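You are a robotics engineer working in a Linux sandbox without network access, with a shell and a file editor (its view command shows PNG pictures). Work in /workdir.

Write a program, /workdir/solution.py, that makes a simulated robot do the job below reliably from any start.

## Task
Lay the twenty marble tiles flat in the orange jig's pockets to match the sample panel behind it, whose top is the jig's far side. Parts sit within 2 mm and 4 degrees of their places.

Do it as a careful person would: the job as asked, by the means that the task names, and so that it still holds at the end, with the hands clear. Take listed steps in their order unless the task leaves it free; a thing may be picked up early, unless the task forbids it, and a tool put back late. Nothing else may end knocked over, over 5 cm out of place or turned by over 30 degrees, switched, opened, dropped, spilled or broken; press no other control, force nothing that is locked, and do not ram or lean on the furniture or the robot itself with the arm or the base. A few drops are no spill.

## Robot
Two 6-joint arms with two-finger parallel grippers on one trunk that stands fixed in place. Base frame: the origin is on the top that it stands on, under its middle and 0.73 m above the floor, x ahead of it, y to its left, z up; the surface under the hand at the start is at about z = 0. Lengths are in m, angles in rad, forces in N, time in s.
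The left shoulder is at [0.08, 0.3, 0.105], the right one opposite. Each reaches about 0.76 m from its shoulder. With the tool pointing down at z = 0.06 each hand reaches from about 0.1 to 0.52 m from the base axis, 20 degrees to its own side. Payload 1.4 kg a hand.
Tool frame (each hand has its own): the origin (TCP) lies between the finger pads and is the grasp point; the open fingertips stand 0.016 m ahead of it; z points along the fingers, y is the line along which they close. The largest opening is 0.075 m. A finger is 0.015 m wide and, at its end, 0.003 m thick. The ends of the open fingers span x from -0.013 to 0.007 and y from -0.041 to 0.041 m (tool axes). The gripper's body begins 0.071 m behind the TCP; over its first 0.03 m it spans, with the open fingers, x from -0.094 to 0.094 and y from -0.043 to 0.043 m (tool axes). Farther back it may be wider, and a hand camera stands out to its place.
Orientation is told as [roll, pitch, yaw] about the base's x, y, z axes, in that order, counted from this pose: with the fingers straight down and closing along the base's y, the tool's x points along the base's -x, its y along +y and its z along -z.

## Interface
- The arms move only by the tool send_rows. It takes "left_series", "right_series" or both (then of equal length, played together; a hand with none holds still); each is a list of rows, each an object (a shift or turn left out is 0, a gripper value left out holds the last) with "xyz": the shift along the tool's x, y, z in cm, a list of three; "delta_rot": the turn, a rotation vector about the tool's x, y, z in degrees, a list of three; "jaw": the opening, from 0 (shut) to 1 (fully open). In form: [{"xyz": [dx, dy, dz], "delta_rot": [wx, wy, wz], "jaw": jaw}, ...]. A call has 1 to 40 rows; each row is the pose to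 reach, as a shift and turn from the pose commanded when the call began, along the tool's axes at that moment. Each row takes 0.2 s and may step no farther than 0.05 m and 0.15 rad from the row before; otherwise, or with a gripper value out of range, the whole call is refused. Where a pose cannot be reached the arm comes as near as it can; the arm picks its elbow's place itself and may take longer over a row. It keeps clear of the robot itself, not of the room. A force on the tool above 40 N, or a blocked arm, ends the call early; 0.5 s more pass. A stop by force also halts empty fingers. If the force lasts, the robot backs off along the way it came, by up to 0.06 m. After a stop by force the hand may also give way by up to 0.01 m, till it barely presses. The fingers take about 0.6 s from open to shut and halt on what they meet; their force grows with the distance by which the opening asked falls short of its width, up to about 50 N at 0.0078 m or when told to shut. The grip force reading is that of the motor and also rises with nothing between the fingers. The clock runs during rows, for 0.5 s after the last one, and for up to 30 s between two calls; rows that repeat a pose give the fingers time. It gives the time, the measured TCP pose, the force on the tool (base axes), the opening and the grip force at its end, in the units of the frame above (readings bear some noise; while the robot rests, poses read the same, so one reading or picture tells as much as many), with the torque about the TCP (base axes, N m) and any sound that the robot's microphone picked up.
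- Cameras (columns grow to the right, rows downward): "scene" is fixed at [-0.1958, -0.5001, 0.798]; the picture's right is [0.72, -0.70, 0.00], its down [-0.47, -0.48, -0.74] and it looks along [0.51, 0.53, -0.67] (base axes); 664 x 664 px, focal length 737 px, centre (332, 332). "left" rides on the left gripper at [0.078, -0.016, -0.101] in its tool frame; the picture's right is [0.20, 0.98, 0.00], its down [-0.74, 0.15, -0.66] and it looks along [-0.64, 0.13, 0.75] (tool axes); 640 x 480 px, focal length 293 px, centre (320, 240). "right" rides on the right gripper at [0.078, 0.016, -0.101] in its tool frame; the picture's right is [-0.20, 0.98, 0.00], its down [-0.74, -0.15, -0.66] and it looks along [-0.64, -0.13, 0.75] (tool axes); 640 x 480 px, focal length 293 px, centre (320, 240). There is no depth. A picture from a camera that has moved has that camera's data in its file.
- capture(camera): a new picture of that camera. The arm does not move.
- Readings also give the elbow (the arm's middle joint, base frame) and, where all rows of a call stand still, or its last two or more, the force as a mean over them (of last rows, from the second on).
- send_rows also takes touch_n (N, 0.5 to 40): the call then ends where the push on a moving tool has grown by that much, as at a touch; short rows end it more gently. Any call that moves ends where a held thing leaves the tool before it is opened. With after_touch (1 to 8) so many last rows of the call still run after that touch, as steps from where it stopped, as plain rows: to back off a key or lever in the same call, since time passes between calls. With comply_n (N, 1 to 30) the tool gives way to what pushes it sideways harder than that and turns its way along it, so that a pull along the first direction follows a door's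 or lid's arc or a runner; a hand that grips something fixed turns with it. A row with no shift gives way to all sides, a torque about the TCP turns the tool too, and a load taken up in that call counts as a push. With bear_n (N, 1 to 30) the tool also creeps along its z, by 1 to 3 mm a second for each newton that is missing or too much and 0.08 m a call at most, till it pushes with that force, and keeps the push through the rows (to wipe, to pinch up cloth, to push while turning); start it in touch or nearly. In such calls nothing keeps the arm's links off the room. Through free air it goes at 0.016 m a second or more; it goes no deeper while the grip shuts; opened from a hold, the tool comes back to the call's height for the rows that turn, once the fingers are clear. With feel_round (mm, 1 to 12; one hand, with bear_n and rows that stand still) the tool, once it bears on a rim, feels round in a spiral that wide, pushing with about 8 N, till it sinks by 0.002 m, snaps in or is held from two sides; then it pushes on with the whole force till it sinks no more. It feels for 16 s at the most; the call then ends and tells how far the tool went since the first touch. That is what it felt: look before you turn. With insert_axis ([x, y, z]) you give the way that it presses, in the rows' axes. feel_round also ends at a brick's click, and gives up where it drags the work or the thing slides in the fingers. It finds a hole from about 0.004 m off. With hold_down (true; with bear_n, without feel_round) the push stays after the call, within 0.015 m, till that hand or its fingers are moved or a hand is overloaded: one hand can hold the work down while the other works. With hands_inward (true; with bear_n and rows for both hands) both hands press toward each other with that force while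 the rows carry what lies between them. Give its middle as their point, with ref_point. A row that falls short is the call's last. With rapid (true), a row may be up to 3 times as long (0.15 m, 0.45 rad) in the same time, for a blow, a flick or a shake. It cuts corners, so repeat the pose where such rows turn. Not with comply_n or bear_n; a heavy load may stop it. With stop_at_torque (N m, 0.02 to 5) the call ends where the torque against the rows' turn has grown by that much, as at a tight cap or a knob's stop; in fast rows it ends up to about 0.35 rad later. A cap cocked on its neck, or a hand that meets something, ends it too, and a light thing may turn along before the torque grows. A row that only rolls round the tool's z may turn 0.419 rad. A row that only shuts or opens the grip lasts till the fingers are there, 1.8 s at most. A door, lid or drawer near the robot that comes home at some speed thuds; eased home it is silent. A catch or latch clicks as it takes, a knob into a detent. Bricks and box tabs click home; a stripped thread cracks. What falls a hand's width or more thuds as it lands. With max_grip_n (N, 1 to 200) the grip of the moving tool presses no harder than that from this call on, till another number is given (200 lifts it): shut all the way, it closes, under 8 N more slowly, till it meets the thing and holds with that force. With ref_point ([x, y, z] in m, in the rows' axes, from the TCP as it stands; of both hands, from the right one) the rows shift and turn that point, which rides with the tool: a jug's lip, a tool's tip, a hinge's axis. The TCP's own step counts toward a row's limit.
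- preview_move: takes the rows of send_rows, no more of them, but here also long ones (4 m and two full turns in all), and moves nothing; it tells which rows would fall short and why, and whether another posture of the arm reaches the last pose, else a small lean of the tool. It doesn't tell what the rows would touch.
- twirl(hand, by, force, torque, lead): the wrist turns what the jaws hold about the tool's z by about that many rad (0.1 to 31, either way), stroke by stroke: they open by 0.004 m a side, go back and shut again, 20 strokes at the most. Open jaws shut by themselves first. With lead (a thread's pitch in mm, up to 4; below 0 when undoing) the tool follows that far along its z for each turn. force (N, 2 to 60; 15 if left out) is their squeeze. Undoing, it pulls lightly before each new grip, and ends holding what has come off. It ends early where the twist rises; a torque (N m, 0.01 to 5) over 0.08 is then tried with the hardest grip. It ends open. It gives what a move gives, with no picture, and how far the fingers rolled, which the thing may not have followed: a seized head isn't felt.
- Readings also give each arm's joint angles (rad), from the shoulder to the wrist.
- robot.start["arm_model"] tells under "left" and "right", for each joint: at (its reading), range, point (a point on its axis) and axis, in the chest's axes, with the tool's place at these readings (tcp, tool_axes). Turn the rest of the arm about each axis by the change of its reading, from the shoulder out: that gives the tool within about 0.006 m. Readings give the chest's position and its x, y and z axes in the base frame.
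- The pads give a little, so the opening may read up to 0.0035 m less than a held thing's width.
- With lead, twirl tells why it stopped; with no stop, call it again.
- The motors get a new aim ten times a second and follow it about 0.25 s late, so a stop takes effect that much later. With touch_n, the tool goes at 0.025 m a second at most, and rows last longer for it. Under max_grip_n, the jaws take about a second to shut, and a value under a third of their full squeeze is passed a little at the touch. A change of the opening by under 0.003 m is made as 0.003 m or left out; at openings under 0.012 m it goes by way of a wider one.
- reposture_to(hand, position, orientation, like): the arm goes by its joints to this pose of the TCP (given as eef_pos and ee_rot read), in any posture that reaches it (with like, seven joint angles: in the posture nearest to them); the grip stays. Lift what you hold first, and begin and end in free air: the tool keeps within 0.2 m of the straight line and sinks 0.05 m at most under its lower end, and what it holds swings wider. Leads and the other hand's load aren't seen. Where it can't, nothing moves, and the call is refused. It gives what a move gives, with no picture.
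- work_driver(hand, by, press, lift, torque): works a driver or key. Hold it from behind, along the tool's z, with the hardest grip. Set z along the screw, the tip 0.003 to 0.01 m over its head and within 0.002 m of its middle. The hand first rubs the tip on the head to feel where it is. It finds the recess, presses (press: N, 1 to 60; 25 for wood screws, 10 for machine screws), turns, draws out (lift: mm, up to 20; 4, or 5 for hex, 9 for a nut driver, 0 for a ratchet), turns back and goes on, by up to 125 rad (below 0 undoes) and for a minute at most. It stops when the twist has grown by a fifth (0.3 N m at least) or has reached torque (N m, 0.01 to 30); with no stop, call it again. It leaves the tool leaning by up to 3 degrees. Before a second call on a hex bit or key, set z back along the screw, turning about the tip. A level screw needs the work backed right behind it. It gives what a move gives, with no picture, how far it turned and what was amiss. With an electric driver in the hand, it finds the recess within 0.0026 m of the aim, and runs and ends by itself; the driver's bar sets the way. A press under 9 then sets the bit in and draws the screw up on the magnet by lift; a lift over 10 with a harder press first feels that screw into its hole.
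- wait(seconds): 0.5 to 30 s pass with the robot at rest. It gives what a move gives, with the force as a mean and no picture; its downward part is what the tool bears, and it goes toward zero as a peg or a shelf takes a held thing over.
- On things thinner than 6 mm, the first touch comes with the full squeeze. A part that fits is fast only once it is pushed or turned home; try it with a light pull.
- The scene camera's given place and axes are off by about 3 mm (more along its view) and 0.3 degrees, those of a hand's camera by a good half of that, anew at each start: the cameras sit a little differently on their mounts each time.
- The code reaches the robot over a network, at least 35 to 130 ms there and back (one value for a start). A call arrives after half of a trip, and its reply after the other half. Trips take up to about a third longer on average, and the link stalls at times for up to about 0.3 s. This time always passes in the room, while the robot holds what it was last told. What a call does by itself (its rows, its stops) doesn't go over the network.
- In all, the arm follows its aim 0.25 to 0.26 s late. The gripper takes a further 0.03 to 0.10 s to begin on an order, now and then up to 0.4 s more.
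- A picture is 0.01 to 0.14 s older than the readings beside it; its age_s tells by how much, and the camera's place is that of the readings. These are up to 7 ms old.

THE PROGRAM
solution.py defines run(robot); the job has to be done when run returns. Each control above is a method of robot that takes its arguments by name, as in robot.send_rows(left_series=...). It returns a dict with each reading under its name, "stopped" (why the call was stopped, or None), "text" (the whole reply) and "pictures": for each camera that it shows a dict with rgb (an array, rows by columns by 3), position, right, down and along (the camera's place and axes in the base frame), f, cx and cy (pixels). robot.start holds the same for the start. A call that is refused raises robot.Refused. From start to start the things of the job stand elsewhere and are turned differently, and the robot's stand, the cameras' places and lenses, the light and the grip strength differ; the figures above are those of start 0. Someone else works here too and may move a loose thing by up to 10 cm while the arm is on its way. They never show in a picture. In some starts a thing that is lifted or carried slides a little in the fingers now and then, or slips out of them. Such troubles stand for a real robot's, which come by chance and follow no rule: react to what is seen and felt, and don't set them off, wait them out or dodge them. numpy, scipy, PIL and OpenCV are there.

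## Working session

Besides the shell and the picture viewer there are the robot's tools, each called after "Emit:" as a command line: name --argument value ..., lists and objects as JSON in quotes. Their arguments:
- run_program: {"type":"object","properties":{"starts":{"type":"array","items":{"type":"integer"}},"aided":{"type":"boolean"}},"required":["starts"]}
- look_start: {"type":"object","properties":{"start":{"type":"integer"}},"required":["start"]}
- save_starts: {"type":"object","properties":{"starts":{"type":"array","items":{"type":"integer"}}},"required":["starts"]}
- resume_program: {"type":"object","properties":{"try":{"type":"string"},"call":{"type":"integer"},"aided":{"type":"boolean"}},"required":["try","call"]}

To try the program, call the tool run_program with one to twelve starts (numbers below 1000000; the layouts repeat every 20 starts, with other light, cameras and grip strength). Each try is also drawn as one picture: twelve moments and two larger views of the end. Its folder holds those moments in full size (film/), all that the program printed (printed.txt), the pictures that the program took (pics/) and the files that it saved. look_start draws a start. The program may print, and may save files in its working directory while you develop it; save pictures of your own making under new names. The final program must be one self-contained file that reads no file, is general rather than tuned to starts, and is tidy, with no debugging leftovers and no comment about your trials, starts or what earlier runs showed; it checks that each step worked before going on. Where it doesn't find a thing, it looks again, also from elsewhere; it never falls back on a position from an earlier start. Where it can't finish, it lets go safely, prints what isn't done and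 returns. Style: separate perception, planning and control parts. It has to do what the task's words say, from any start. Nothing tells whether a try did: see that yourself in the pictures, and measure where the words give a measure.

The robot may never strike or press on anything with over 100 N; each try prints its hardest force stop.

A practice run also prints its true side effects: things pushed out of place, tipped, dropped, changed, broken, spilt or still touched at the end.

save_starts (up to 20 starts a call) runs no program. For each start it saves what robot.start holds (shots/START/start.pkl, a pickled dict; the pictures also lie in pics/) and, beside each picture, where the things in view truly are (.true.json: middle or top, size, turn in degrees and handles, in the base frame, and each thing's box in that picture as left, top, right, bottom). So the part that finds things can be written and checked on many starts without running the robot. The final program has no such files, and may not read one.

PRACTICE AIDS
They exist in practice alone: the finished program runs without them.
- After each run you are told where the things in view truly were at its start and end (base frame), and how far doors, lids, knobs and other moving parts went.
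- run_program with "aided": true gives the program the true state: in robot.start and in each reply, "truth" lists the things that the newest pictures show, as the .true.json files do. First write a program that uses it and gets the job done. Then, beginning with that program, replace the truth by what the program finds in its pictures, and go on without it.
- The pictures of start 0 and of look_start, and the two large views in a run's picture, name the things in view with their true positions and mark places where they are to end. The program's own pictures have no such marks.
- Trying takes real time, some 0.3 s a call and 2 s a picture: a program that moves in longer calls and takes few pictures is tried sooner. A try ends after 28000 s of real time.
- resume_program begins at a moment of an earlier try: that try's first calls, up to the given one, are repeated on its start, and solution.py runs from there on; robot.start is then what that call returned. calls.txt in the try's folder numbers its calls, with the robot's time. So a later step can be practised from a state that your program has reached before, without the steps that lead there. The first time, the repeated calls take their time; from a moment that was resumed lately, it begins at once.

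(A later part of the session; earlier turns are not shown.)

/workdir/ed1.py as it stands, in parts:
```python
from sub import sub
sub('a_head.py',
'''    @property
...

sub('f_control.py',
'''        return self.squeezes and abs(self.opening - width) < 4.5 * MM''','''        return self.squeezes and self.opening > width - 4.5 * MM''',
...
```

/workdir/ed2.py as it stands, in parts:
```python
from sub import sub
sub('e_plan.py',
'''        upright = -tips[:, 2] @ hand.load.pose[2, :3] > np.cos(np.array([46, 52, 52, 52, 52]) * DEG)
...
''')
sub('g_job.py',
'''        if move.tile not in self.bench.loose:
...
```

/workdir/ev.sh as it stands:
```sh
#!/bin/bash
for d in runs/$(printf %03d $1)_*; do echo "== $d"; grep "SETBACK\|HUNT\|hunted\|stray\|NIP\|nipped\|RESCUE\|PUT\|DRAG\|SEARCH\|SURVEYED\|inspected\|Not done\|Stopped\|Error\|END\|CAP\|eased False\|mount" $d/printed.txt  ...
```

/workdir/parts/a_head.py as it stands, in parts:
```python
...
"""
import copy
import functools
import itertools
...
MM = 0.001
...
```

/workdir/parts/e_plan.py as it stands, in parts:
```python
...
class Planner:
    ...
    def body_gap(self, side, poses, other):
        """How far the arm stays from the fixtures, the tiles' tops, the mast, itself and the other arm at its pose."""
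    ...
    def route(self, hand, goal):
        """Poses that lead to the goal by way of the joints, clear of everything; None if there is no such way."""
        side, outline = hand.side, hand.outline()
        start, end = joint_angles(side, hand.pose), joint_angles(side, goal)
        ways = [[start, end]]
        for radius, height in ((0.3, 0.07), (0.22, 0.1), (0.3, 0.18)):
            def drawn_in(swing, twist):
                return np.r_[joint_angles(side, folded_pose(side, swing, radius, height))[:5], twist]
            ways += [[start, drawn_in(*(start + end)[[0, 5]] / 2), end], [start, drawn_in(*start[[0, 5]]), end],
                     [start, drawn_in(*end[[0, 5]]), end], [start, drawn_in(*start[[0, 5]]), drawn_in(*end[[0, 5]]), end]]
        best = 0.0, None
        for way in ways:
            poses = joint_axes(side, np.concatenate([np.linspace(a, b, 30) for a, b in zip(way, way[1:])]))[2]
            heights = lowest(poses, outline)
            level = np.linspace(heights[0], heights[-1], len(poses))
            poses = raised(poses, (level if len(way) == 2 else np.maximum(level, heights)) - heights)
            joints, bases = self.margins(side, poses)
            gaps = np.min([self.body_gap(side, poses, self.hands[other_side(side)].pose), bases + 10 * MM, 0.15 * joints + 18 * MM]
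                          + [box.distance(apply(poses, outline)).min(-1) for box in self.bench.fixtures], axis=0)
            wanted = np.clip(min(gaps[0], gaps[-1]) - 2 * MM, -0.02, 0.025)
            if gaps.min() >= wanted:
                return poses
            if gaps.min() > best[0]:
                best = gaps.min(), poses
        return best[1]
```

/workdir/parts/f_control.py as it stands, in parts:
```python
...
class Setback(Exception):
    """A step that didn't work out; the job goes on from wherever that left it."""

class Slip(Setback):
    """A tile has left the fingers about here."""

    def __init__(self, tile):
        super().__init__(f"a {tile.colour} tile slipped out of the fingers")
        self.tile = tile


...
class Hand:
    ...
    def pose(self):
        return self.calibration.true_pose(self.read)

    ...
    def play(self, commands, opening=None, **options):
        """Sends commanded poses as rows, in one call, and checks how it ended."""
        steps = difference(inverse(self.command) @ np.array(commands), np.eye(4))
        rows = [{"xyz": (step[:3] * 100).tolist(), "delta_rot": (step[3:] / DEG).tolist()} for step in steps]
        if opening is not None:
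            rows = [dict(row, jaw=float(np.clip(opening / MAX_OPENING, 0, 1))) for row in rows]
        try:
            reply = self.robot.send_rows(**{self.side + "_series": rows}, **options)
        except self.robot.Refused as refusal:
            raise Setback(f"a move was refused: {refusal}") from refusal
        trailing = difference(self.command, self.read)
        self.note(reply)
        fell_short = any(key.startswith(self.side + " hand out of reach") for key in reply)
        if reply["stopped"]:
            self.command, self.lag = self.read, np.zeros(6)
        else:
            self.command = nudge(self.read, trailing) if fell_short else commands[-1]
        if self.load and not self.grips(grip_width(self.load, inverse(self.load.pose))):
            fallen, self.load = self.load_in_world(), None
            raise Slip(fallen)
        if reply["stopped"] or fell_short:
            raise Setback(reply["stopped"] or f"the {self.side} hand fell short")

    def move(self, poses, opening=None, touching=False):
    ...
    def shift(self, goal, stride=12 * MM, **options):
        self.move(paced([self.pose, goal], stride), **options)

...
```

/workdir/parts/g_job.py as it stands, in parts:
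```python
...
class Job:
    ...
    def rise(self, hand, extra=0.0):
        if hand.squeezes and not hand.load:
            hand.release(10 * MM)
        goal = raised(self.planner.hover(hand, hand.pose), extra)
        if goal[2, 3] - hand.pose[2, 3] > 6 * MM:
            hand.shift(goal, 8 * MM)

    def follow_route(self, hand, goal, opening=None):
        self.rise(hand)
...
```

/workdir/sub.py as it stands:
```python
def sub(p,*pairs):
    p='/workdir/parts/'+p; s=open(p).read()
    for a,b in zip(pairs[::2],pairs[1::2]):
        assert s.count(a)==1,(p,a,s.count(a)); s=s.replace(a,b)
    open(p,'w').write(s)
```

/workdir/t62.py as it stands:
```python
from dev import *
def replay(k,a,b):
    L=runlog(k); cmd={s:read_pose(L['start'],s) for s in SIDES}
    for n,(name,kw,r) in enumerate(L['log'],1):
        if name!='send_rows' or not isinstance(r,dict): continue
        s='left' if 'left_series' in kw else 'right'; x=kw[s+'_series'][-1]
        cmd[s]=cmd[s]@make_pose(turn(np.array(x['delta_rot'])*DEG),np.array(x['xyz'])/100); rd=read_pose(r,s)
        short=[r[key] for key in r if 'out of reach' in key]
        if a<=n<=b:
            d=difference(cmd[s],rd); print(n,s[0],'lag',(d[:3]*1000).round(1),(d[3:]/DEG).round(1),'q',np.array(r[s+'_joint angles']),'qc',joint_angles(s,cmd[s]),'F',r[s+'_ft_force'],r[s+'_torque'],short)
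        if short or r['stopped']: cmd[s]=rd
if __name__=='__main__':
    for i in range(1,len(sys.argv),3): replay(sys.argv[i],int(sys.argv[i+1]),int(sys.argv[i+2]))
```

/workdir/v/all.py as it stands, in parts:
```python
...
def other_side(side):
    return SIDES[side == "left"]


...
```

```bash
cd /workdir && ./ev.sh 25 | grep -v "mount\|eased False\|END cpu\|inspected" | cut -c1-170; python t62.py 25:40 470 499 | cut -c1-200
```

```text
== runs/025_start136
[12 31s] SURVEYED [0.34 0.05] -0.15 wwwwrggggyggggywwwwr 19
[15 41s] SETBACK a green tile isn't where it was
[474 707s] NIP [] green [57, 27, 15] [0.415, -0.013, 0.016] yaw 90 tilt 0 -8.6 [1.7, -1.7, 5.0, 0.0, 0.0, 0.0]
[484 717s]   nipped 0.9 [False] [-0.8, 0.8, 0.0, 0.0, 0.0, 0.0]
[542 792s] SETBACK the tile has slid too far in the fingers to be laid
[548 805s] PUT white [57, 27, 15] [0.241, 0.21, 0.007] yaw -120 tilt 0
[579 870s] PUT green [57, 27, 15] [0.181, 0.108, 0.007] yaw -20 tilt 0
[619 930s] PUT green [57, 27, 15] [0.181, 0.107, 0.007] yaw -40 tilt 0
[664 1007s] SETBACK there is no room to take a yellow tile this way
[683 1036s] PUT yellow [27, 27, 15] [0.381, -0.112, 0.008] yaw 0 tilt 0
== runs/025_start156
[12 30s] SURVEYED [0.34 0.05] 0.23 wwwwrggggyggggywwwwr 19
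[70 135s] SETBACK a green tile slipped out of the fingers
[71 137s] HUNT green [57, 27, 15] [0.324, 0.112, 0.047] yaw -67 tilt 0 0.075
[75 148s]    stray 2 ('green [57, 27, 15] [0.323, 0.125, 0.02] yaw 124 tilt 3', np.float64(0.59)) cpu 7.3
[75 148s]   hunted True
[75 148s] RESCUE left green [57, 27, 15] [0.323, 0.125, 0.02] yaw 124 tilt 3 w 57 tip [323.0, 125.0, 19.0] tilt 0
[82 170s] SETBACK a green tile slipped out of the fingers
[83 170s] SETBACK stopped in row 1 (left hand): the held thing left the tool; the commanded pose is now the measured one
[83 170s] HUNT green [57, 27, 15] [0.322, 0.127, 0.044] yaw 124 tilt 3 0.075
[87 184s]    stray 2 ('green [57, 27, 15] [0.32, 0.131, 0.019] yaw 115 tilt 4', np.float64(0.5)) cpu 7.4
[87 184s]   hunted True
[87 184s] RESCUE left green [57, 27, 15] [0.32, 0.131, 0.019] yaw 115 tilt 4 w 57 tip [320.0, 131.0, 18.0] tilt 0
[99 214s] PUT green [57, 27, 15] [0.358, 0.232, 0.008] yaw 120 tilt 0
[100 216s] HUNT green [57, 27, 15] [0.358, 0.232, 0.008] yaw 120 tilt 0 0.075
[102 223s]   hunted True
[159 317s] SETBACK a white tile slipped out of the fingers
[160 320s] HUNT white [57, 27, 15] [0.337, 0.148, 0.047] yaw -66 tilt 0 0.075
[162 326s]   hunted True
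[164 335s] SETBACK a white tile isn't where it was
[178 358s] SETBACK a green tile slipped out of the fingers
[179 360s] HUNT green [57, 27, 15] [0.28, 0.143, 0.048] yaw 89 tilt 0 0.075
[183 370s]    stray 2 ('green [57, 27, 15] [0.287, 0.182, 0.015] yaw 79 tilt 36', np.float64(0.41)) cpu 8.3
[183 370s]   hunted True
[183 370s] RESCUE left green [57, 27, 15] [0.287, 0.182, 0.015] yaw 79 tilt 36 w 57 tip [292.0, 181.0, 18.0] tilt 10
[195 407s] PUT green [57, 27, 15] [0.359, 0.232, 0.008] yaw 180 tilt 0
[196 409s] HUNT green [57, 27, 15] [0.359, 0.232, 0.008] yaw 180 tilt 0 0.075
[198 410s]   hunted True
[330 598s] NIP [] green [57, 27, 15] [0.4, 0.037, 0.016] yaw 0 tilt 0 -6.0 [1.9, 0.0, 2.6, -0.0, -4.9, -1.2]
[341 609s]   nipped 3.1 [True] [-0.4, -0.4, 0.0, 0.0, 0.0, 0.0]
[437 760s] SETBACK a green tile slipped out of the fingers
[438 762s] HUNT green [57, 27, 15] [0.199, -0.134, 0.043] yaw 109 tilt 0 0.075
[440 766s]   hunted True
[653 1043s] PUT yellow [27, 27, 15] [0.401, -0.107, 0.008] yaw 0 tilt 0
[705 1120s] PUT green [57, 27, 15] [0.179, 0.111, 0.008] yaw 140 tilt 0
== runs/025_start40
[12 31s] SURVEYED [0.36 0.05] -0.04 wwwwrggggyggggywwwwr 19
[77 158s] NIP [] green [57, 27, 15] [0.283, 0.113, 0.016] yaw 90 tilt 0 -3.8 [-1.7, 1.7, 5.0, 0.0, 0.0, 0.0]
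[88 169s]   nipped -1.6 [False] [-1.7, 1.7, 5.0, 0.0, 0.0, 0.0]
[349 560s] NIP [] white [57, 27, 15] [0.298, -0.022, 0.016] yaw 0 tilt 0 -8.6 [0.0, 1.0, 2.6, 11.5, -0.0, -0.0]
[360 574s]   nipped 0.5 [False] [-0.4, -0.4, 0.0, 0.0, 0.0, 0.0]
[362 579s] SETBACK a white tile isn't where it was
[468 740s] SETBACK there is no room to take a white tile this way
== runs/025_start41
[18 37s] SURVEYED [ 0.36 -0.05] -0.03 wwwwrggggyggggywwwwr 20
[135 225s] SETBACK a white tile isn't where it was
== runs/025_start42
[12 32s] SURVEYED [0.35 0.15] -0.12 wwwwrggggyggggywwwwr 18
[94 174s] HUNT green [57, 27, 15] [0.287, 0.164, 0.015] yaw 0 tilt 0 0.075
[98 186s]    stray 2 ('green [57, 27, 15] [0.287, 0.165, 0.016] yaw 0 tilt 2', np.float64(0.31)) cpu 7.1
[98 186s]   hunted True
[153 279s] NIP [] white [57, 27, 15] [0.407, 0.223, 0.015] yaw 0 tilt 0 -2.5 [0.4, 1.0, 2.6, 11.5, -0.0, 0.0]
[164 293s]   nipped 1.0 [False] [0.4, -0.0, 0.0, 0.0, 0.0, 0.0]
[204 355s] NIP [] green [57, 27, 15] [0.317, 0.223, 0.015] yaw 0 tilt 0 -2.7 [-1.7, -1.7, 5.0, 0.0, 0.0, 0.0]
[214 366s]   nipped -2.7 [False] [-1.7, -1.7, 5.0, 0.0, 0.0, -1.2]
[214 366s] NIP [False] green [57, 27, 15] [0.317, 0.223, 0.015] yaw 0 tilt 0 -2.7 [-1.7, -1.7, 5.0, 0.0, 0.0, -1.2]
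[224 379s]   nipped 1.3 [False, True] [0.4, -0.0, 0.0, 0.0, 0.0, 0.0]
[348 615s] NIP [] green [57, 27, 15] [0.332, 0.178, 0.015] yaw 90 tilt 0 -3.2 [2.0, -0.4, 2.6, 0.1, -11.5, 1.2]
[358 627s]   nipped 1.6 [False] [-0.4, -0.4, 0.0, 0.0, 0.0, 0.0]
[374 657s] SETBACK the fingers didn't get hold of a white tile
[515 880s] SETBACK the held tile can't be made out
[522 899s] PUT white [57, 27, 15] [0.187, 0.11, 0.008] yaw 60 tilt 0
[639 1072s] PUT yellow [27, 27, 15] [0.187, 0.188, 0.008] yaw 120 tilt 0
[679 1133s] SETBACK the left hand fell short
[703 1176s] PUT red [27, 27, 15] [0.306, -0.012, 0.008] yaw 100 tilt 0
== runs/025_start43
[13 33s] SURVEYED [0.35 0.05] -0.06 wwwwrggggyggggywwwwr 17
[106 196s] SETBACK a white tile slipped out of the fingers
[108 200s] HUNT white [57, 27, 15] [0.505, 0.339, 0.024] yaw 115 tilt 0 0.075
[110 202s]   hunted True
[162 279s] SETBACK a white tile slipped out of the fingers
[163 282s] HUNT white [57, 27, 15] [0.22, -0.009, 0.048] yaw 125 tilt 0 0.075
[165 289s]   hunted True
[452 728s] NIP [] green [57, 27, 15] [0.381, -0.023, 0.016] yaw 0 tilt 0 -4.3 [0.4, -0.3, 2.4, -10.6, 0.0, 0.0]
[464 745s]   nipped 3.0 [False] [0.0, 0.8, 0.0, 0.0, 0.0, 0.0]
[524 828s] SETBACK a white tile slipped out of the fingers
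[525 830s] SETBACK the right hand fell short
[525 830s] HUNT white [57, 27, 15] [0.536, -0.175, 0.034] yaw 111 tilt 0 0.075
[527 835s]   hunted True
[529 841s] SETBACK there is no room to take a white tile this way
[556 879s] SETBACK the held tile can't be made out
[564 900s] PUT red [27, 27, 15] [0.191, 0.012, 0.008] yaw -160 tilt 0
[632 1018s] PUT white [57, 27, 15] [0.192, 0.031, 0.008] yaw 180 tilt 0
471 l lag [ 0.2  0.  -2. ] [-0.2  0.2  0.1] q [-0.16  0.95  0.    0.77  1.14  1.54 -0.15] qc [ 0.16  0.96  0.76  1.14 -0.03 -0.15] F [4.4, 0.8, 0.9] [-0.05, 0.04, 0.01] []
472 l lag [ 0.7 -1.4 -3.5] [-0.2  0.2 -0.1] q [-0.16  0.94  0.    0.85  1.06  1.54 -0.15] qc [ 0.16  0.95  0.84  1.06 -0.03 -0.15] F [3.0, 0.0, 1.5] [-0.01, 0.05, -0.02] []
474 l lag [ 1.7 -1.5 -0.2] [-0.  -0.3 -0.4] q [-0.16  0.94  0.    0.87  1.05  1.53 -0.16] qc [ 0.16  0.94  0.86  1.05 -0.04 -0.16] F [-4.7, -0.8, -1.5] [0.02, -0.04, 0.01] []
475 l lag [ 1.8 -2.4  1.2] [-0.1  0.  -0.3] q [-0.16  0.93  0.    0.89  1.03  1.53 -0.16] qc [ 0.16  0.94  0.87  1.04 -0.04 -0.16] F [2.0, 0.2, 0.1] [0.02, 0.05, 0.01] []
476 l lag [ 2.5 -3.2  1.5] [-0.  -0.1 -0.2] q [-0.16  0.93  0.    0.88  1.04  1.53 -0.17] qc [ 0.15  0.94  0.85  1.06 -0.04 -0.16] F [-4.4, -0.5, -0.3] [0.01, 0.03, 0.02] []
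477 l lag [ 1.5 -1.7 -1.3] [-0.1  0.1  0. ] q [-0.15  0.93  0.    0.86  1.05  1.54 -0.16] qc [ 0.15  0.94  0.84  1.06 -0.04 -0.16] F [-0.2, 0.0, -0.3] [-0.02, -0.01, 0.01] []
478 l lag [ 0.3 -0.3 -1.4] [ 0.  -0.   0.1] q [-0.16  0.94  0.    0.84  1.06  1.54 -0.16] qc [ 0.16  0.95  0.85  1.06 -0.04 -0.16] F [-4.1, -0.1, -0.1] [0.01, 0.01, 0.04] []
479 l lag [0.4 0.5 0.5] [ 0.  -0.2  0.1] q [-0.16  0.94  0.    0.86  1.05  1.54 -0.16] qc [ 0.16  0.94  0.86  1.05 -0.03 -0.16] F [1.4, 0.2, 0.1] [0.03, -0.02, 0.01] []
480 l lag [0.3 1.3 1.9] [ 0.  -0.3  0.2] q [-0.16  0.94  0.    0.86  1.05  1.54 -0.16] qc [ 0.16  0.93  0.87  1.05 -0.03 -0.16] F [0.0, 0.3, 0.1] [0.01, 0.01, 0.03] []
481 l lag [0.5 2.1 3.2] [ 0.2 -0.6  0.2] q [-0.16  0.94  0.    0.86  1.05  1.54 -0.16] qc [ 0.16  0.93  0.87  1.05 -0.03 -0.16] F [0.4, -0.1, 0.0] [-0.01, 0.0, 0.01] []
482 l lag [0.7 1.6 2.2] [ 0.2 -0.5  0.3] q [-0.16  0.93  0.    0.87  1.05  1.54 -0.16] qc [ 0.17  0.93  0.87  1.04 -0.03 -0.16] F [-1.1, -0.6, 0.1] [0.0, -0.03, -0.01] []
483 l lag [ 0.5  1.  -1.8] [ 0.  -0.2  0.1] q [-0.16  0.93  0.    0.86  1.06  1.54 -0.16] qc [ 0.17  0.93  0.87  1.04 -0.03 -0.16] F [-0.2, -1.1, 0.5] [-0.02, 0.02, 0.01] []
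484 l lag [ 0.7  0.9 -1.4] [ 0.  -0.2  0.1] q [-0.16  0.93  0.    0.86  1.05  1.54 -0.16] qc [ 0.17  0.93  0.87  1.04 -0.03 -0.16] F [0.0, 0.0, 0.2] [0.0, 0.04, 0.01] []
485 l lag [ 0.8  0.2 -0.8] [ 0.2 -0.3  0. ] q [-0.16  0.93  0.    0.86  1.05  1.54 -0.16] qc [ 0.16  0.93  0.87  1.04 -0.03 -0.16] F [-3.3, -0.4, -0.7] [-0.01, -0.04, 0.01] []
486 l lag [ 0.5 -1.  -2.4] [ 0.1  0.1 -0.3] q [-0.16  0.93  0.    0.87  1.04  1.54 -0.16] qc [ 0.16  0.93  0.87  1.04 -0.03 -0.16] F [1.6, -0.9, 0.4] [0.02, 0.03, -0.02] []
487 l lag [ 0.1 -1.1 -3.2] [-0.   0.3 -0. ] q [-0.16  0.93  0.    0.87  1.04  1.54 -0.16] qc [ 0.16  0.94  0.87  1.04 -0.03 -0.16] F [0.7, 0.1, 1.8] [-0.01, 0.0, 0.05] []
489 l lag [-0.1  0.  -4.3] [-0.2  0.2 -0.1] q [-0.16  0.93  0.    0.87  1.04  1.54 -0.17] qc [ 0.16  0.94  0.88  1.04 -0.04 -0.17] F [-0.2, 0.0, 0.5] [0.0, 0.0, 0.03] []
490 l lag [ 0.1  0.3 -3.6] [-0.   0.4 -0.2] q [-0.16  0.93  0.    0.88  1.03  1.53 -0.17] qc [ 0.17  0.94  0.88  1.03 -0.04 -0.17] F [3.9, 0.2, 1.4] [-0.01, 0.05, 0.02] []
491 l lag [ 0.6  0.4 -1.9] [-0.1  0.2  0.1] q [-0.16  0.93  0.    0.89  1.03  1.53 -0.17] qc [ 0.17  0.94  0.88  1.03 -0.04 -0.17] F [1.5, -0.1, 1.9] [-0.03, 0.0, 0.01] []
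492 l lag [ 0.5  0.3 -1.6] [-0.   0.2  0.1] q [-0.16  0.93  0.    0.89  1.03  1.53 -0.17] qc [ 0.17  0.94  0.88  1.03 -0.04 -0.17] F [0.5, -0.4, -0.2] [-0.01, 0.0, 0.0] []
493 l lag [ 0.9  0.5 -1.3] [-0.2 -0.1 -0. ] q [-0.16  0.94  0.    0.88  1.04  1.54 -0.17] qc [ 0.16  0.94  0.87  1.04 -0.04 -0.17] F [-3.5, -0.6, -0.3] [-0.01, -0.04, 0.02] []
494 l lag [ 1.1 -0.   1.3] [-0.1  0.   0. ] q [-0.17  0.93  0.    0.89  1.02  1.53 -0.17] qc [ 0.17  0.94  0.87  1.04 -0.04 -0.17] F [0.2, 0.8, -0.1] [0.02, 0.01, 0.03] []
495 l lag [ 0.8 -0.3 -0.3] [ 0.  -0.1  0. ] q [-0.16  0.94  0.    0.87  1.04  1.53 -0.17] qc [ 0.16  0.94  0.86  1.05 -0.04 -0.17] F [-3.2, -1.0, -0.7] [-0.01, -0.01, -0.04] []
497 l lag [ 0.7  0.2 -0.1] [-0.1 -0.2  0.1] q [-0.16  0.93  0.    0.88  1.04  1.53 -0.18] qc [ 0.17  0.93  0.88  1.03 -0.04 -0.18] F [0.6, 1.1, 0.7] [0.02, 0.0, 0.04] []
498 l lag [ 1.8 -0.7 -0.5] [-0.1 -0.1  0. ] q [-0.17  0.92  0.    0.89  1.03  1.53 -0.18] qc [ 0.17  0.93  0.88  1.03 -0.04 -0.18] F [4.3, 0.7, 1.0] [0.02, 0.04, 0.02] []
499 l lag [2.4 0.8 5.9] [ 0.  -0.8  0.1] q [-0.17  0.95  0.    0.72  1.19  1.53 -0.18] qc [ 0.17  0.94  0.7   1.2  -0.04 -0.18] F [1.0, 0.3, 0.0] [0.01, 0.06, 0.01] []
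```

```bash
cd /workdir && python t59.py 25:42 25:43 2>&1 | cut -c1-330; cat fin.py; python fin.py 25
```

```text
25:42 679 [('left hand out of reach, approached as far as the arm can', 'row 12 (row 12: joint 4 at its end (1 is at the shoulder); short by 0.007 m and 0.052 rad)')] None
   base [139, 147, 156, 157, 158, 161, 165, 172, 180, 190, 201, 214, 223, 231, 240, 252, 265, 279, 295, 311, 326, 343, 362, 368]
   other [406, 403, 402, 401, 402, 403, 405, 407, 411, 411, 410, 406, 405, 407, 409, 409, 404, 402, 400, 401, 404, 408, 415, 417]
   self [153, 143, 134, 125, 116, 106, 99, 94, 89, 86, 81, 79, 86, 99, 112, 126, 140, 155, 170, 186, 202, 218, 235, 240]
   mast [235, 234, 234, 234, 233, 233, 232, 232, 232, 231, 231, 230, 229, 228, 227, 226, 225, 223, 222, 221, 220, 218, 217, 217]
   jm [0.45, 0.41, 0.37, 0.32, 0.28, 0.24, 0.19, 0.15, 0.11, 0.06, 0.02, -0.03, -0.0, 0.06, 0.13, 0.19, 0.26, 0.32, 0.39, 0.39, 0.34, 0.29, 0.23, 0.21]
25:43 106 [] stopped in row 4 (left hand): the held thing left the tool; the commanded pose is now the measured one
   base [291, 291, 291, 291, 291, 292, 292]
   other [526, 526, 526, 526, 526, 526, 526]
   self [215, 214, 214, 213, 211, 209, 208]
   mast [262, 261, 261, 261, 261, 261, 261]
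   jm [0.24, 0.24, 0.24, 0.24, 0.22, 0.2, 0.19]
25:43 162 [] stopped in row 5 (left hand): the held thing left the tool; the commanded pose is now the measured one
   base [123, 127, 135, 147, 163, 181, 201, 210, 218, 226, 235, 243, 251, 260, 262]
   other [176, 180, 185, 193, 203, 217, 233, 250, 262, 276, 291, 308, 327, 347, 354]
   self [191, 194, 196, 197, 199, 200, 201, 203, 200, 195, 190, 184, 179, 173, 172]
   mast [66, 80, 96, 112, 128, 144, 161, 179, 198, 211, 214, 216, 217, 219, 219]
   jm [0.37, 0.37, 0.36, 0.35, 0.34, 0.33, 0.32, 0.31, 0.29, 0.28, 0.27, 0.25, 0.24, 0.22, 0.22]
25:43 524 [('right hand out of reach, approached as far as the arm can', 'row 6 (row 6: joint 4 at its end (1 is at the shoulder); short by 0.007 m and 0.0 rad)')] stopped in row 7 (right hand): the held thing left the tool; the commanded pose is now the measured one
   base [300, 301, 302, 303, 304, 305, 305]
   other [497, 497, 496, 496, 496, 496, 496]
   self [143, 138, 133, 126, 120, 120, 120]
   mast [238, 238, 238, 237, 237, 237, 237]
   jm [0.09, 0.04, -0.03, -0.12, -0.22, -0.22, -0.22]
25:43 525 [('right hand out of reach, approached as far as the arm can', 'row 2 (row 2: joint 4 at its end (1 is at the shoulder); short by 0.005 m and 0.0 rad)')] None
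   base [303, 304, 305, 307, 308, 310, 311, 313, 314]
   other [496, 496, 496, 497, 497, 497, 497, 497, 497]
   self [119, 119, 119, 120, 120, 121, 122, 122, 123]
   mast [237, 237, 238, 238, 238, 238, 238, 238, 238]
   jm [-0.22, -0.22, -0.22, -0.22, -0.22, -0.22, -0.22, -0.22, -0.22]
# the last close pictures of each try of a run
import sys,glob,cv2,numpy as np
ims=[]
for k in sys.argv[1:]:
  for d in sorted(glob.glob('runs/%03d_*'%int(k))):
    fs=sorted((f for f in glob.glob(d+'/pics/*.png') if 'scene' not in f),key=lambda f:int(f.split('/')[-1].split('_')[0]))[-3:]
    for f in fs if len(fs)==3 else []:
        im=cv2.imread(f)[:360,80:560].copy(); cv2.putText(im,d[5:],(5,20),0,.7,(255,0,255),2); ims.append(im)
cv2.imwrite('v/a.png',np.vstack([np.hstack(ims[i:i+3]) for i in range(0,len(ims),3)]))
```

```bash
cd /workdir && python - <<'E'
from sub import sub
sub('e_plan.py',
"""            gaps = np.min([self.body_gap(side, poses, self.hands[other_side(side)].pose), bases + 10 * MM, 0.15 * joints + 18 * MM]
""","""            joint_gaps = np.interp(joints, (-0.3, 0, 0.05), (-15 * MM, 2 * MM, 28 * MM))
            gaps = np.min([self.body_gap(side, poses, self.hands[other_side(side)].pose), bases + 10 * MM, joint_gaps]
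""")
sub('f_control.py',
'''class Slip(Setback):
''','''class Shortfall(Setback):
    """The arm has come as near to a pose as it can."""


class Slip(Setback):
''',
"""        if reply["stopped"] or fell_short:
            raise Setback(reply["stopped"] or f"the {self.side} hand fell short")
""","""        if reply["stopped"]:
            raise Setback(reply["stopped"])
        if fell_short:
            raise Shortfall(f"the {self.side} hand fell short")
""")
sub('g_job.py',
"""        if goal[2, 3] - hand.pose[2, 3] > 6 * MM:
            hand.shift(goal, 8 * MM)
""","""        if goal[2, 3] - hand.pose[2, 3] > 6 * MM:
            with contextlib.suppress(Shortfall):
                hand.shift(goal, 8 * MM)
""")
sub('a_head.py',"import copy\n","import contextlib\nimport copy\n")
E
cat parts/b_percept.py
```

```text
# ======================================================================================
# Perception
# ======================================================================================

HAND_BODY_ROW = 350
FINGER_OUTLINE = np.array([[6.7, 6.6, -7], [6.6, 2.56, 15.6], [5.7, 0.05, 15.5], [-5.8, 0, 15.2], [-21.5, 0.6, -3.9]]) * MM


def stated_pose(picture):
    """The camera's pose as the picture states it: x right, y down, z along the view."""
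    left, _, right = np.linalg.svd(np.array([picture["right"], picture["down"], picture["along"]]).T)
    return make_pose(left @ right, picture["position"])


class View:
    """A picture, the pose of its camera and the pixels that the robot's own hand covers."""

    def __init__(self, picture, pose, covariance):
        self.rgb = cv2.GaussianBlur(np.asarray(picture["rgb"], np.float32), (0, 0), 0.55)
        self.focal = picture["f"]
        self.centre = np.array([picture["cx"], picture["cy"]]) - 0.5
        self.pose, self.covariance = pose, covariance
        self.prior = pose, covariance
        self.support, self.seen = 0.0, 0
        self.clear = np.ones(self.rgb.shape[:2], np.float32)
        self.clear[:3], self.clear[-3:], self.clear[:, :3], self.clear[:, -3:] = 0, 0, 0, 0

    @property
    def eye(self):
        return self.pose[:3, 3]

    def pixels(self, local):
        return np.where(local[..., 2:] > 0, self.focal * local[..., :2] / np.maximum(local[..., 2:], 1e-3) + self.centre, -99)

    def project(self, points):
        return self.pixels(apply(inverse(self.pose), points))

    def on_plane(self, pixels, height):
        """Where the rays through these pixels meet a level plane; far away if they never do."""
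        flat = (np.asarray(pixels) - self.centre) / self.focal
        rays = np.concatenate([flat, np.ones_like(flat[..., :1])], -1) @ self.pose[:3, :3].T
        return self.eye + rays * (height - self.eye[2]) / np.minimum(rays[..., 2:], -1e-3)

    def cover_hand(self, mount, opening):
        for side in (-1, 1):
            sections = self.pixels(apply(inverse(mount), finger_sections(opening, side)))
            for lower, upper in zip(sections, sections[1:]):
                hull = cv2.convexHull(np.round(np.r_[lower, upper]).astype(np.int32))
                cv2.fillConvexPoly(self.clear, hull, 0)
                cv2.polylines(self.clear, [hull], True, 0, 7)
        self.clear[HAND_BODY_ROW:] = 0

    def cover_solids(self, boxes, spheres):
        """Marks where these things stand between the camera and the bench."""
        rows, columns = np.mgrid[2:self.clear.shape[0]:4, 2:self.clear.shape[1]:4]
        ends = self.on_plane(np.stack([columns, rows], -1), TILE_HEIGHT).reshape(-1, 3)
        rays = (ends - self.eye) / np.linalg.norm(ends - self.eye, axis=1, keepdims=True)
        centres = spheres[:, :3] - self.eye
        along = rays @ centres.T
        behind = (along > 0) & (np.sum(centres ** 2, axis=1) - along ** 2 < spheres[:, 3] ** 2)
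        covered = (hidden_by(self, ends, boxes) | behind.any(1)).reshape(rows.shape)
        self.clear[cv2.resize(covered.astype(np.uint8), self.clear.shape[::-1], interpolation=cv2.INTER_NEAREST) > 0] = 0

    def is_clear(self, pixels):
        return sample(self.clear, pixels) > 0.99

    def is_near(self, xy):
        """Whether the camera looks down on this place steeply enough."""
        return np.linalg.norm(xy - self.eye[:2], axis=-1) < 2.2 * self.eye[2]

    def shows(self, points, blockers=()):
        return self.is_clear(self.project(points)) & ~hidden_by(self, points, blockers)

    def colours(self):
        return classify_colours(self)

    def slopes(self):
        """The colours' slopes to the right and downward, scaled so that a plain edge comes to about one."""
        smooth = np.sqrt(cv2.GaussianBlur(self.rgb, (0, 0), 0.5) + 4)
        across, down = (cv2.Sobel(smooth, cv2.CV_32F, *order, scale=0.125) for order in ((1, 0), (0, 1)))
        scale = cv2.dilate(np.sqrt(np.sum(across ** 2 + down ** 2, axis=2)), np.ones((5, 5)))[..., None] + 0.12
        return across / scale, down / scale


def sample(image, pixels):
    """The image's values at these pixels, zero outside it."""
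    flat = np.clip(pixels, -9, 9999).reshape(-1, 2).astype(np.float32)
    padded = np.zeros((len(flat) // 512 + 1, 512, 2), np.float32)
    padded.reshape(-1, 2)[:len(flat)] = flat
    values = cv2.remap(image, padded, None, cv2.INTER_LINEAR)
    return values.reshape((-1,) + image.shape[2:])[:len(flat)].reshape(pixels.shape[:-1] + image.shape[2:])


def ramp(value, low, high):
    return np.clip((value - low) / (high - low), 0, 1).astype(np.float32)


def classify_colours(view):
    """How much each pixel looks like each material, judged against the bench's wood."""
    log = np.log(cv2.GaussianBlur(view.rgb, (0, 0), 0.8) + 4)
    red, yellow, light = log[..., 0] - log[..., 1], log[..., 1] - log[..., 2], log.mean(2)
    rows, columns = np.mgrid[:red.shape[0]:4, :red.shape[1]:4]
    ground = view.on_plane(np.stack([columns, rows], -1), 0)
    near = (np.abs(ground[..., 0] - 0.32) < 0.32) & (np.abs(ground[..., 1]) < 0.6) & (view.clear[::4, ::4] > 0)
    tints = np.stack([red, yellow, light], -1)[::4, ::4]
    woody = near & (np.abs(tints[..., 0] - 0.18) < 0.12) & (np.abs(tints[..., 1] - 0.15) < 0.17)
    wood = np.median(tints[woody], axis=0) if woody.sum() > 150 else np.array([0.18, 0.14, np.median(light)])
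    red, yellow, light = red - wood[0], yellow - wood[1], light - wood[2]
    crimson = 0.85 * (red - 0.2) - yellow
    return {
        "green": ramp(-red, 0.17, 0.27) * ramp(yellow, -0.09, -0.03),
        "yellow": ramp(yellow - np.maximum(red, 0), 0.16, 0.3),
        "red": ramp(red, 0.18, 0.28) * ramp(crimson, 0.07, 0.15),
        "white": ramp(-red - yellow + 0.2 * np.maximum(light, 0), 0.08, 0.15) * ramp(light, -0.35, -0.05)
        * ramp(red, -0.27, -0.2),
        "orange": ramp(red, 0.1, 0.2) * ramp(crimson, 0.15, 0.07) * ramp(yellow - red, 0.2, 0.1),
        "wood": ramp(np.hypot(red, yellow * 0.8), 0.11, 0.07),
    }


# ---- Edges ---------------------------------------------------------------------------

def points_along(view, starts, ends, spacing=4.0, margin=3.0):
    """Points on segments, evenly spaced in the picture; also their directions and segments' numbers."""
    lengths = np.minimum(np.linalg.norm(view.project(ends) - view.project(starts), axis=1), 400)
    margin = np.minimum(margin, np.maximum(lengths / 2, 3.5))
    counts = np.maximum(((lengths - 2 * margin) / spacing + 1).astype(int), 0)
    index = np.repeat(np.arange(len(starts)), counts)
    rank = np.arange(len(index)) - np.repeat(np.cumsum(counts) - counts, counts)
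    share = 0.5 + (rank - (counts[index] - 1) / 2) * spacing / lengths[index]
    directions = (ends - starts)[index]
    return starts[index] + directions * share[:, None], directions, index


def image_normals(view, points, directions, outward):
    """The points' pixels, and the edge's normals there that point the way of outward."""
    pixels = view.project(points)
    along = view.project(points + directions * 1e-3) - pixels
    normals = along[:, ::-1] * [-1, 1] / (np.linalg.norm(along, axis=1, keepdims=True) + 1e-12)
    side = np.sum((view.project(points + outward * 1e-4) - pixels) * normals, axis=1)
    return pixels, normals * np.where(side < 0, -1, 1)[:, None]


BEVEL = np.array([0.27, 0.27, 0.4]) * MM
PROFILE_STEP = 0.5
PROFILE_PAD = 4


def profiles(view, pixels, normals, radius):
    """Colours across an edge, averaged along it, and the offsets at which they were taken."""
    reach = int(np.ceil(radius / PROFILE_STEP)) + PROFILE_PAD + 1
    offsets = np.arange(-reach, reach + 1) * PROFILE_STEP
    across = pixels[:, None] + normals[:, None] * offsets[:, None]
    along = normals[:, ::-1] * [-1, 1]
    grid = across[:, :, None] + along[:, None, None] * np.arange(-2, 3)[:, None]
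    return sample(view.rgb, grid).mean(2), offsets[PROFILE_PAD:-PROFILE_PAD]


def shifted(profile, steps):
    return profile[:, PROFILE_PAD + steps:profile.shape[1] - PROFILE_PAD + steps]


def best_peak(response, weight, offsets, radius):
    """The offset and strength of each response's best peak."""
    before, here, after = response[:, :-2], response[:, 1:-1], response[:, 2:]
    strength = np.where((here >= before) & (here > after), here * weight[:, 1:-1], 0)
    best = np.argmax(strength * np.exp(-0.5 * (offsets[1:-1] / radius) ** 2), axis=1)
    at = np.arange(len(best)), best
    fraction = 0.5 * (before[at] - after[at]) / np.minimum(before[at] - 2 * here[at] + after[at], -1e-6)
    return offsets[1:-1][best] + PROFILE_STEP * np.clip(fraction, -1, 1), strength[at]


def tint(rgb):
    """Coordinates in which shade counts for less than hue."""
    log = np.log(rgb + 8)
    return np.stack([log[..., 0] - log[..., 1], 0.8 * (log[..., 1] - log[..., 2]), 0.25 * log.mean(-1)], -1)


def find_steps(view, pixels, normals, inside, radius):
    """Where the colour first leaves that of the face inside the edge, and how plain that step is."""
    profile, offsets = profiles(view, pixels, normals, radius + 1.5)
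    response = np.linalg.norm(shifted(profile, 1) - shifted(profile, -1), axis=2)
    unlike = np.linalg.norm(tint(shifted(profile, 0)) - tint(inside)[:, None], axis=2)
    low = unlike[:, :len(offsets) // 2].min(1, keepdims=True)
    limit = low + np.clip(0.45 * (unlike.max(1, keepdims=True) - low), 0.02, 0.16)
    belonging = np.cumsum(np.clip((limit - unlike) / (limit - low), -1, 1), axis=1)
    weight = np.exp((belonging - belonging.max(1, keepdims=True)) / 2.5) * (np.abs(offsets) <= radius + 0.3)
    offset, strength = best_peak(response, weight, offsets, 1.5 * radius)
    return offset, ramp(strength, 1.2, 5) * ramp(low[:, 0], 0.3, 0.18)


def find_ridges(view, pixels, normals, radius):
    """Where a rib's light top runs; normals point away from its visible flank."""
    profile, offsets = profiles(view, pixels, normals, radius)
    grey = profile.mean(2)
    response = shifted(grey, 0) - (shifted(grey, -3) + shifted(grey, 3)) / 2
    warm = ramp(np.log((shifted(profile, 0)[..., 0] + 4) / (shifted(profile, 0)[..., 2] + 4)), 0.15, 0.3)
    offset, strength = best_peak(response, warm * (shifted(grey, 0) > shifted(grey, -3) - 3), offsets, radius)
    return offset, ramp(strength, 2.5, 9)


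def hidden_by(view, points, boxes, margin=0.7 * MM):
    """Which points lie behind one of these boxes."""
    hidden = np.zeros(len(points), bool)
    for box in boxes:
        back = inverse(box.pose)
        eye = apply(back, view.eye)
        rays = apply(back, points) - eye + 1e-12
        first, second = (-box.half - margin - eye) / rays, (box.half + margin - eye) / rays
        enter, leave = np.minimum(first, second).max(1), np.maximum(first, second).min(1)
        hidden |= (enter < leave) & (enter < 1) & (leave > 0)
    return hidden


def face_spots(view, tile, normal, others):
    """The spots of a tile's face that show, and their colours; None if there are too few."""
    first, second = np.eye(3)[normal == 0]
    grid = np.linspace(-0.75, 0.75, 6)
    points = apply(tile.pose, np.array([normal + a * first + b * second for a in grid for b in grid]) * tile.half)
    pixels = view.project(points)
    shown = view.is_clear(pixels) & ~hidden_by(view, points, others, 0)
    return (points[shown], sample(view.rgb, pixels[shown])) if shown.sum() >= 3 else None


def colours_near(points, spots, colours):
    nearest = np.argsort(np.linalg.norm(points[:, None] - spots, axis=2), axis=1)[:, :7]
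    return np.median(colours[nearest], axis=1)


def tile_edges(view, tile, others, top_only):
    """The edges of a tile that can be measured: their ends, outward ways and the faces inside."""
    eye = apply(inverse(tile.pose), view.eye)
    up, sides = np.eye(3)[2], np.array([(1, 0, 0), (0, 1, 0), (-1, 0, 0), (0, -1, 0)], float)
    aheads = np.roll(sides, -1, axis=0)
    rims = view.project(apply(tile.pose, np.array([sides + up, sides + up + 0.1 * aheads, sides - up]) * tile.half))
    along, down = rims[1] - rims[0], rims[2] - rims[0]
    widths = np.abs(along[:, 0] * down[:, 1] - along[:, 1] * down[:, 0]) / (np.linalg.norm(along, axis=1) + 1e-12)
    widths *= sides @ eye > np.abs(sides) @ tile.half
    top = face_spots(view, tile, up, others)
    edges = []
    for k, (side, ahead) in enumerate(zip(sides, aheads)):
        if top is not None and not 1.6 < widths[k] < 3:
            level = up * (0.3 if 0 < widths[k] < 3 else 1)
            edges.append((side + level - ahead, side + level + ahead, side, top))
        face = face_spots(view, tile, side, others) if widths[k] >= 3 else None
        if face is None:
            continue
        if not top_only:
            edges.append((side - up - ahead, side - up + ahead, -up, face))
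        for way, neighbour in ((ahead, (k + 1) % 4), (-ahead, (k - 1) % 4)):
            if widths[neighbour] < 1.6:
                edges.append((side + way + up, side + way - up * (0.2 if top_only else 1), way, face))
    if not edges:
        return None
    starts, ends, outward, faces = zip(*edges)
    half = tile.half - BEVEL
    return apply(tile.pose, starts * half), apply(tile.pose, ends * half), outward @ tile.pose[:3, :3].T, faces


def measure_tile(view, tile, others, top_only, radius):
    """Edge points of a tile, the pixels where they were found, their normals and weights."""
    edges = tile_edges(view, tile, others, top_only)
    if edges is None:
        return None
    starts, ends, outward, faces = edges
    points, directions, index = points_along(view, starts, ends)
    pixels, normals = image_normals(view, points, directions, outward[index])
    keep = view.is_clear(pixels) & ~hidden_by(view, points, others)
    if keep.sum() < 3:
        return None
    inside = np.concatenate([colours_near(points[keep & (index == k)], *face) for k, face in enumerate(faces)])
    offset, weight = find_steps(view, pixels[keep], normals[keep], inside, radius)
    return points[keep], pixels[keep] + normals[keep] * offset[:, None], normals[keep], weight


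def measure_ribs(view, jig, tiles, radius):
    points, directions, _ = points_along(view, apply(jig, RIBS[:, 0]), apply(jig, RIBS[:, 1]), 6.0, 6.0)
    pixels, normals = image_normals(view, points, directions, np.array([0, 0, 1.0]))
    keep = view.is_clear(pixels) & ~hidden_by(view, points, tiles, 2.2 * MM)
    if keep.sum() < 3:
        return None
    offset, weight = find_ridges(view, pixels[keep], normals[keep], radius)
    return points[keep], pixels[keep] + normals[keep] * offset[:, None], normals[keep], weight


# ---- Fitting -------------------------------------------------------------------------

EDGE_NOISE = 0.6


def edge_terms(view, points, found, normals):
    """Each edge's miss in pixels, and how it changes as its point moves."""
    local = apply(inverse(view.pose), points)
    miss = np.sum((view.pixels(local) - found) * normals, axis=1)
    slope = np.c_[normals, -np.sum(normals * local[:, :2], axis=1) / local[:, 2]] * view.focal / local[:, 2:]
    return miss, slope @ view.pose[:3, :3].T


def rigid_slopes(slope, points, origin):
    return np.c_[slope, np.cross(points - origin, slope)]


def fit(view, radii, jig, tiles=(), held=None, blockers=(), rigid=False):
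    """Refines the camera's pose and those of the tiles, all together, from the picture's edges.

    The tiles stand still in the world and a held one rides with the camera. Each starts from its pose
    and is drawn toward its prior. Each is told its new covariance, how many edge points of it showed
    and what share of them bore it out; the view is told the same of the jig's ribs. With rigid, the
    tiles in the world stay at their priors.
    """
    bodies = [view] + list(tiles) + ([held] if held else [])
    solids = bodies[1:] + list(blockers)
    begun, stiffness = [body.prior[0] for body in bodies], [np.linalg.inv(body.prior[1]) for body in bodies]
    moved = np.array([difference(body.pose, start) for body, start in zip(bodies, begun)])
    if rigid:
        stiffness[1:1 + len(tiles)] = [1e4 * matrix for matrix in stiffness[1:1 + len(tiles)]]
    if held:
        moved[-1] = difference(begun[0] @ inverse(view.pose) @ held.pose, begun[-1])
    for radius in radii:
        found = [measure_ribs(view, jig, solids, radius)]
        for tile in bodies[1:]:
            others = [other for other in solids if other is not tile and np.linalg.norm(other.xy - tile.xy) < 0.13]
            in_jig = tile is not held and over_jig(jig, tile.xy)
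            found.append(measure_tile(view, tile, others, in_jig, min(radius, 2) if tile is held else radius))
        anchors = [np.eye(4)] + [inverse(body.pose) for body in bodies[1:]]
        for scale in (0.7 * radius, 0.45 * radius, 0.3 * radius):
            normal_matrix, gradient = np.zeros((6 * len(bodies),) * 2), np.zeros(6 * len(bodies))
            for k, (body, measured) in enumerate(zip(bodies, found)):
                own = np.arange(6 * k, 6 * k + 6)
                normal_matrix[np.ix_(own, own)] += stiffness[k]
                gradient[own] += stiffness[k] @ moved[k]
                if measured is None:
                    body.seen, body.support = 0, 0.0
                    continue
                points, pixels, normals, weight = measured
                points = apply(body.pose @ anchors[k], points) if k else points
                miss, slope = edge_terms(view, points, pixels, normals)
                body.seen, body.support = len(miss), np.mean((np.abs(miss) < 0.9) & (weight > 0.2))
                if k == 0:
                    slopes = -rigid_slopes(slope, points, view.eye)
                else:
                    slopes = rigid_slopes(slope, points, body.pose[:3, 3])
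                    if body is not held:
                        slopes, own = np.c_[-rigid_slopes(slope, points, view.eye), slopes], np.r_[0:6, own]
                weighted = slopes.T * weight / (1 + (miss / scale) ** 2) / EDGE_NOISE ** 2
                normal_matrix[np.ix_(own, own)] += weighted @ slopes
                gradient[own] += weighted @ miss
            moved -= np.linalg.solve(normal_matrix, gradient).reshape(-1, 6)
            for body, start, step in zip(bodies, begun, moved):
                body.pose = nudge(start, step)
            if held:
                held.pose = view.pose @ inverse(begun[0]) @ held.pose
    covariance = np.linalg.inv(normal_matrix)
    for k, body in enumerate(bodies):
        body.covariance = covariance[6 * k:6 * k + 6, 6 * k:6 * k + 6]


def fit_mount(picture, mount, opening):
    """The camera's true pose on the hand, from the outline of the fingertips, and the share of it that fitted."""
    view = View(picture, mount, None)
    prior = np.linalg.inv(spread(2 * MM, 1.5 * MM, 2 * MM, 0.1 * DEG, 0.1 * DEG, 0.1 * DEG))
    outlines = [(FINGER_OUTLINE + [0, opening / 2, 0]) * [1, side, 1] for side in (-1, 1)]
    starts, ends = np.concatenate([o[:-1] for o in outlines]), np.concatenate([o[1:] for o in outlines])
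    outward = np.array([[0, 1, 0], [0, 0, 1], [0, -1, 0], [0, -1, 0]] * 2) * np.repeat([[1, -1, 1], [1, 1, 1]], 4, axis=0)
    moved = np.zeros(6)
    for radius in (10, 7, 4, 2, 1.5):
        points, directions, index = points_along(view, starts, ends, 2.5, 1.8)
        pixels, normals = image_normals(view, points, directions, outward[index])
        dark = np.median(sample(view.rgb, view.project(np.array([[0, s * (opening / 2 + MM), -5 * MM] for s in (-1, 1)]))), 0)
        offset, weight = find_steps(view, pixels, normals, np.tile(dark, (len(pixels), 1)), radius)
        for scale in (0.7 * radius, 0.45 * radius, 0.3 * radius):
            miss, slope = edge_terms(view, points, pixels + normals * offset[:, None], normals)
            slopes = -rigid_slopes(slope, points, view.eye)
            weighted = slopes.T * weight / (1 + (miss / scale) ** 2) / 0.4 ** 2
            moved -= np.linalg.solve(weighted @ slopes + prior, weighted @ miss + prior @ moved)
            view.pose = nudge(mount, moved)
    return view.pose, np.mean((np.abs(miss) < 0.5) & (weight > 0.3))


# ---- Finding tiles by their colour ---------------------------------------------------

def plan_view(view, image, middle, height, size, step):
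    """The image redrawn from above on a level square; rows run along x and columns along y."""
    ticks = (np.arange(size) - size // 2) * step
    x, y = np.meshgrid(ticks + middle[0], ticks + middle[1], indexing="ij")
    return sample(image, view.project(np.stack([x, y, np.full_like(x, height)], -1)))


def drawn(polygon, size, step):
    """The convex hull of points (x, y) drawn as a plan view about the origin."""
    canvas = np.zeros((size, size), np.uint8)
    corners = np.round((polygon[:, ::-1] / step + size // 2) * 16).astype(np.int32)
    cv2.fillConvexPoly(canvas, cv2.convexHull(corners), 1, shift=4)
    return canvas.astype(np.float32)


def match_tile(view, colour, image, middle):
    """The level tile near middle whose outline best covers the colour, and a score up to 1."""
    step, height = 1.5 * MM, TILE_HEIGHT / 2
    likeness = plan_view(view, image * view.clear, middle, height, 125, step)
    known = plan_view(view, view.clear, middle, height, 125, step)
    best = None, -1.0
    tile = Tile(colour, np.eye(4))
    for yaw in np.arange(0, tile.symmetry, 6 * DEG):
        tile.pose = make_pose(turn_z(yaw), [*middle, height])
        outline = view.on_plane(view.project(tile.corners()), height)[:, :2] - middle
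        whole, top = drawn(outline, 81, step), drawn(outline[1::2], 81, step)
        ring = cv2.dilate(whole, np.ones((7, 7))) - whole
        inner = 0.55 * top + 0.45 * whole if colour == "white" else whole
        shown, filled, spilt = (cv2.matchTemplate(a, b / b.sum(), cv2.TM_CCORR)
                                for a, b in ((known, inner), (likeness, inner), (likeness, ring)))
        score = (filled + 0.85 * (1 - shown)) - 0.7 * spilt - 3 * np.maximum(0.55 - shown, 0)
        at = np.unravel_index(score.argmax(), score.shape)
        if score[at] > best[1]:
            best = make_pose(turn_z(yaw), [*(middle + (np.array(at) - 22) * step), height]), score[at]
    tile = Tile(colour, best[0], flat_spread(6 * MM, 6 * DEG))
    tile.match = best[1]
    return tile


def silhouette(view, tile, grow=0):
    canvas = np.zeros(view.clear.shape, np.uint8)
    hull = cv2.convexHull(np.round(np.clip(view.project(tile.corners()), -2000, 2000)).astype(np.int32))
    cv2.fillConvexPoly(canvas, hull, 1)
    if grow:
        cv2.polylines(canvas, [hull], True, 1, 2 * grow + 1)
    return canvas > 0


def find_tiles(view, wanted, ignore):
    """Level tiles whose place wanted(xy) accepts, apart from those in ignore."""
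    tiles = []
    for colour in TILE_SIZES:
        image = view.colours[colour] * view.clear
        for known in ignore:
            image[silhouette(view, known, 2)] = 0
        blobs = cv2.morphologyEx((image > 0.5).astype(np.uint8), cv2.MORPH_OPEN, np.ones((3, 3)))
        _, labels, stats, _ = cv2.connectedComponentsWithStats(blobs)
        for label in np.flatnonzero(stats[1:, cv2.CC_STAT_AREA] > 30) + 1:
            rest = labels == label
            for _ in range(3):
                depth = cv2.distanceTransform(rest.astype(np.uint8), cv2.DIST_L2, 3)
                core = np.argwhere(depth > 0.8 * depth.max())[:, ::-1]
                seed = core[np.argmin(np.linalg.norm(core - core.mean(0), axis=1))]
                middle = view.on_plane(seed, TILE_HEIGHT / 2)
                if not (view.is_near(middle[:2]) and wanted(middle[:2])):
                    break
                area = silhouette(view, Tile(colour, make_pose(position=middle))).sum()
                if not 0.3 * area < rest.sum() < 4 * area:
                    break
                tile = match_tile(view, colour, image, middle[:2])
                if tile.match < 0.5:
                    break
                tiles.append(tile)
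                rest &= ~silhouette(view, tile, 2)
                if not rest.any():
                    break
    return tiles
```

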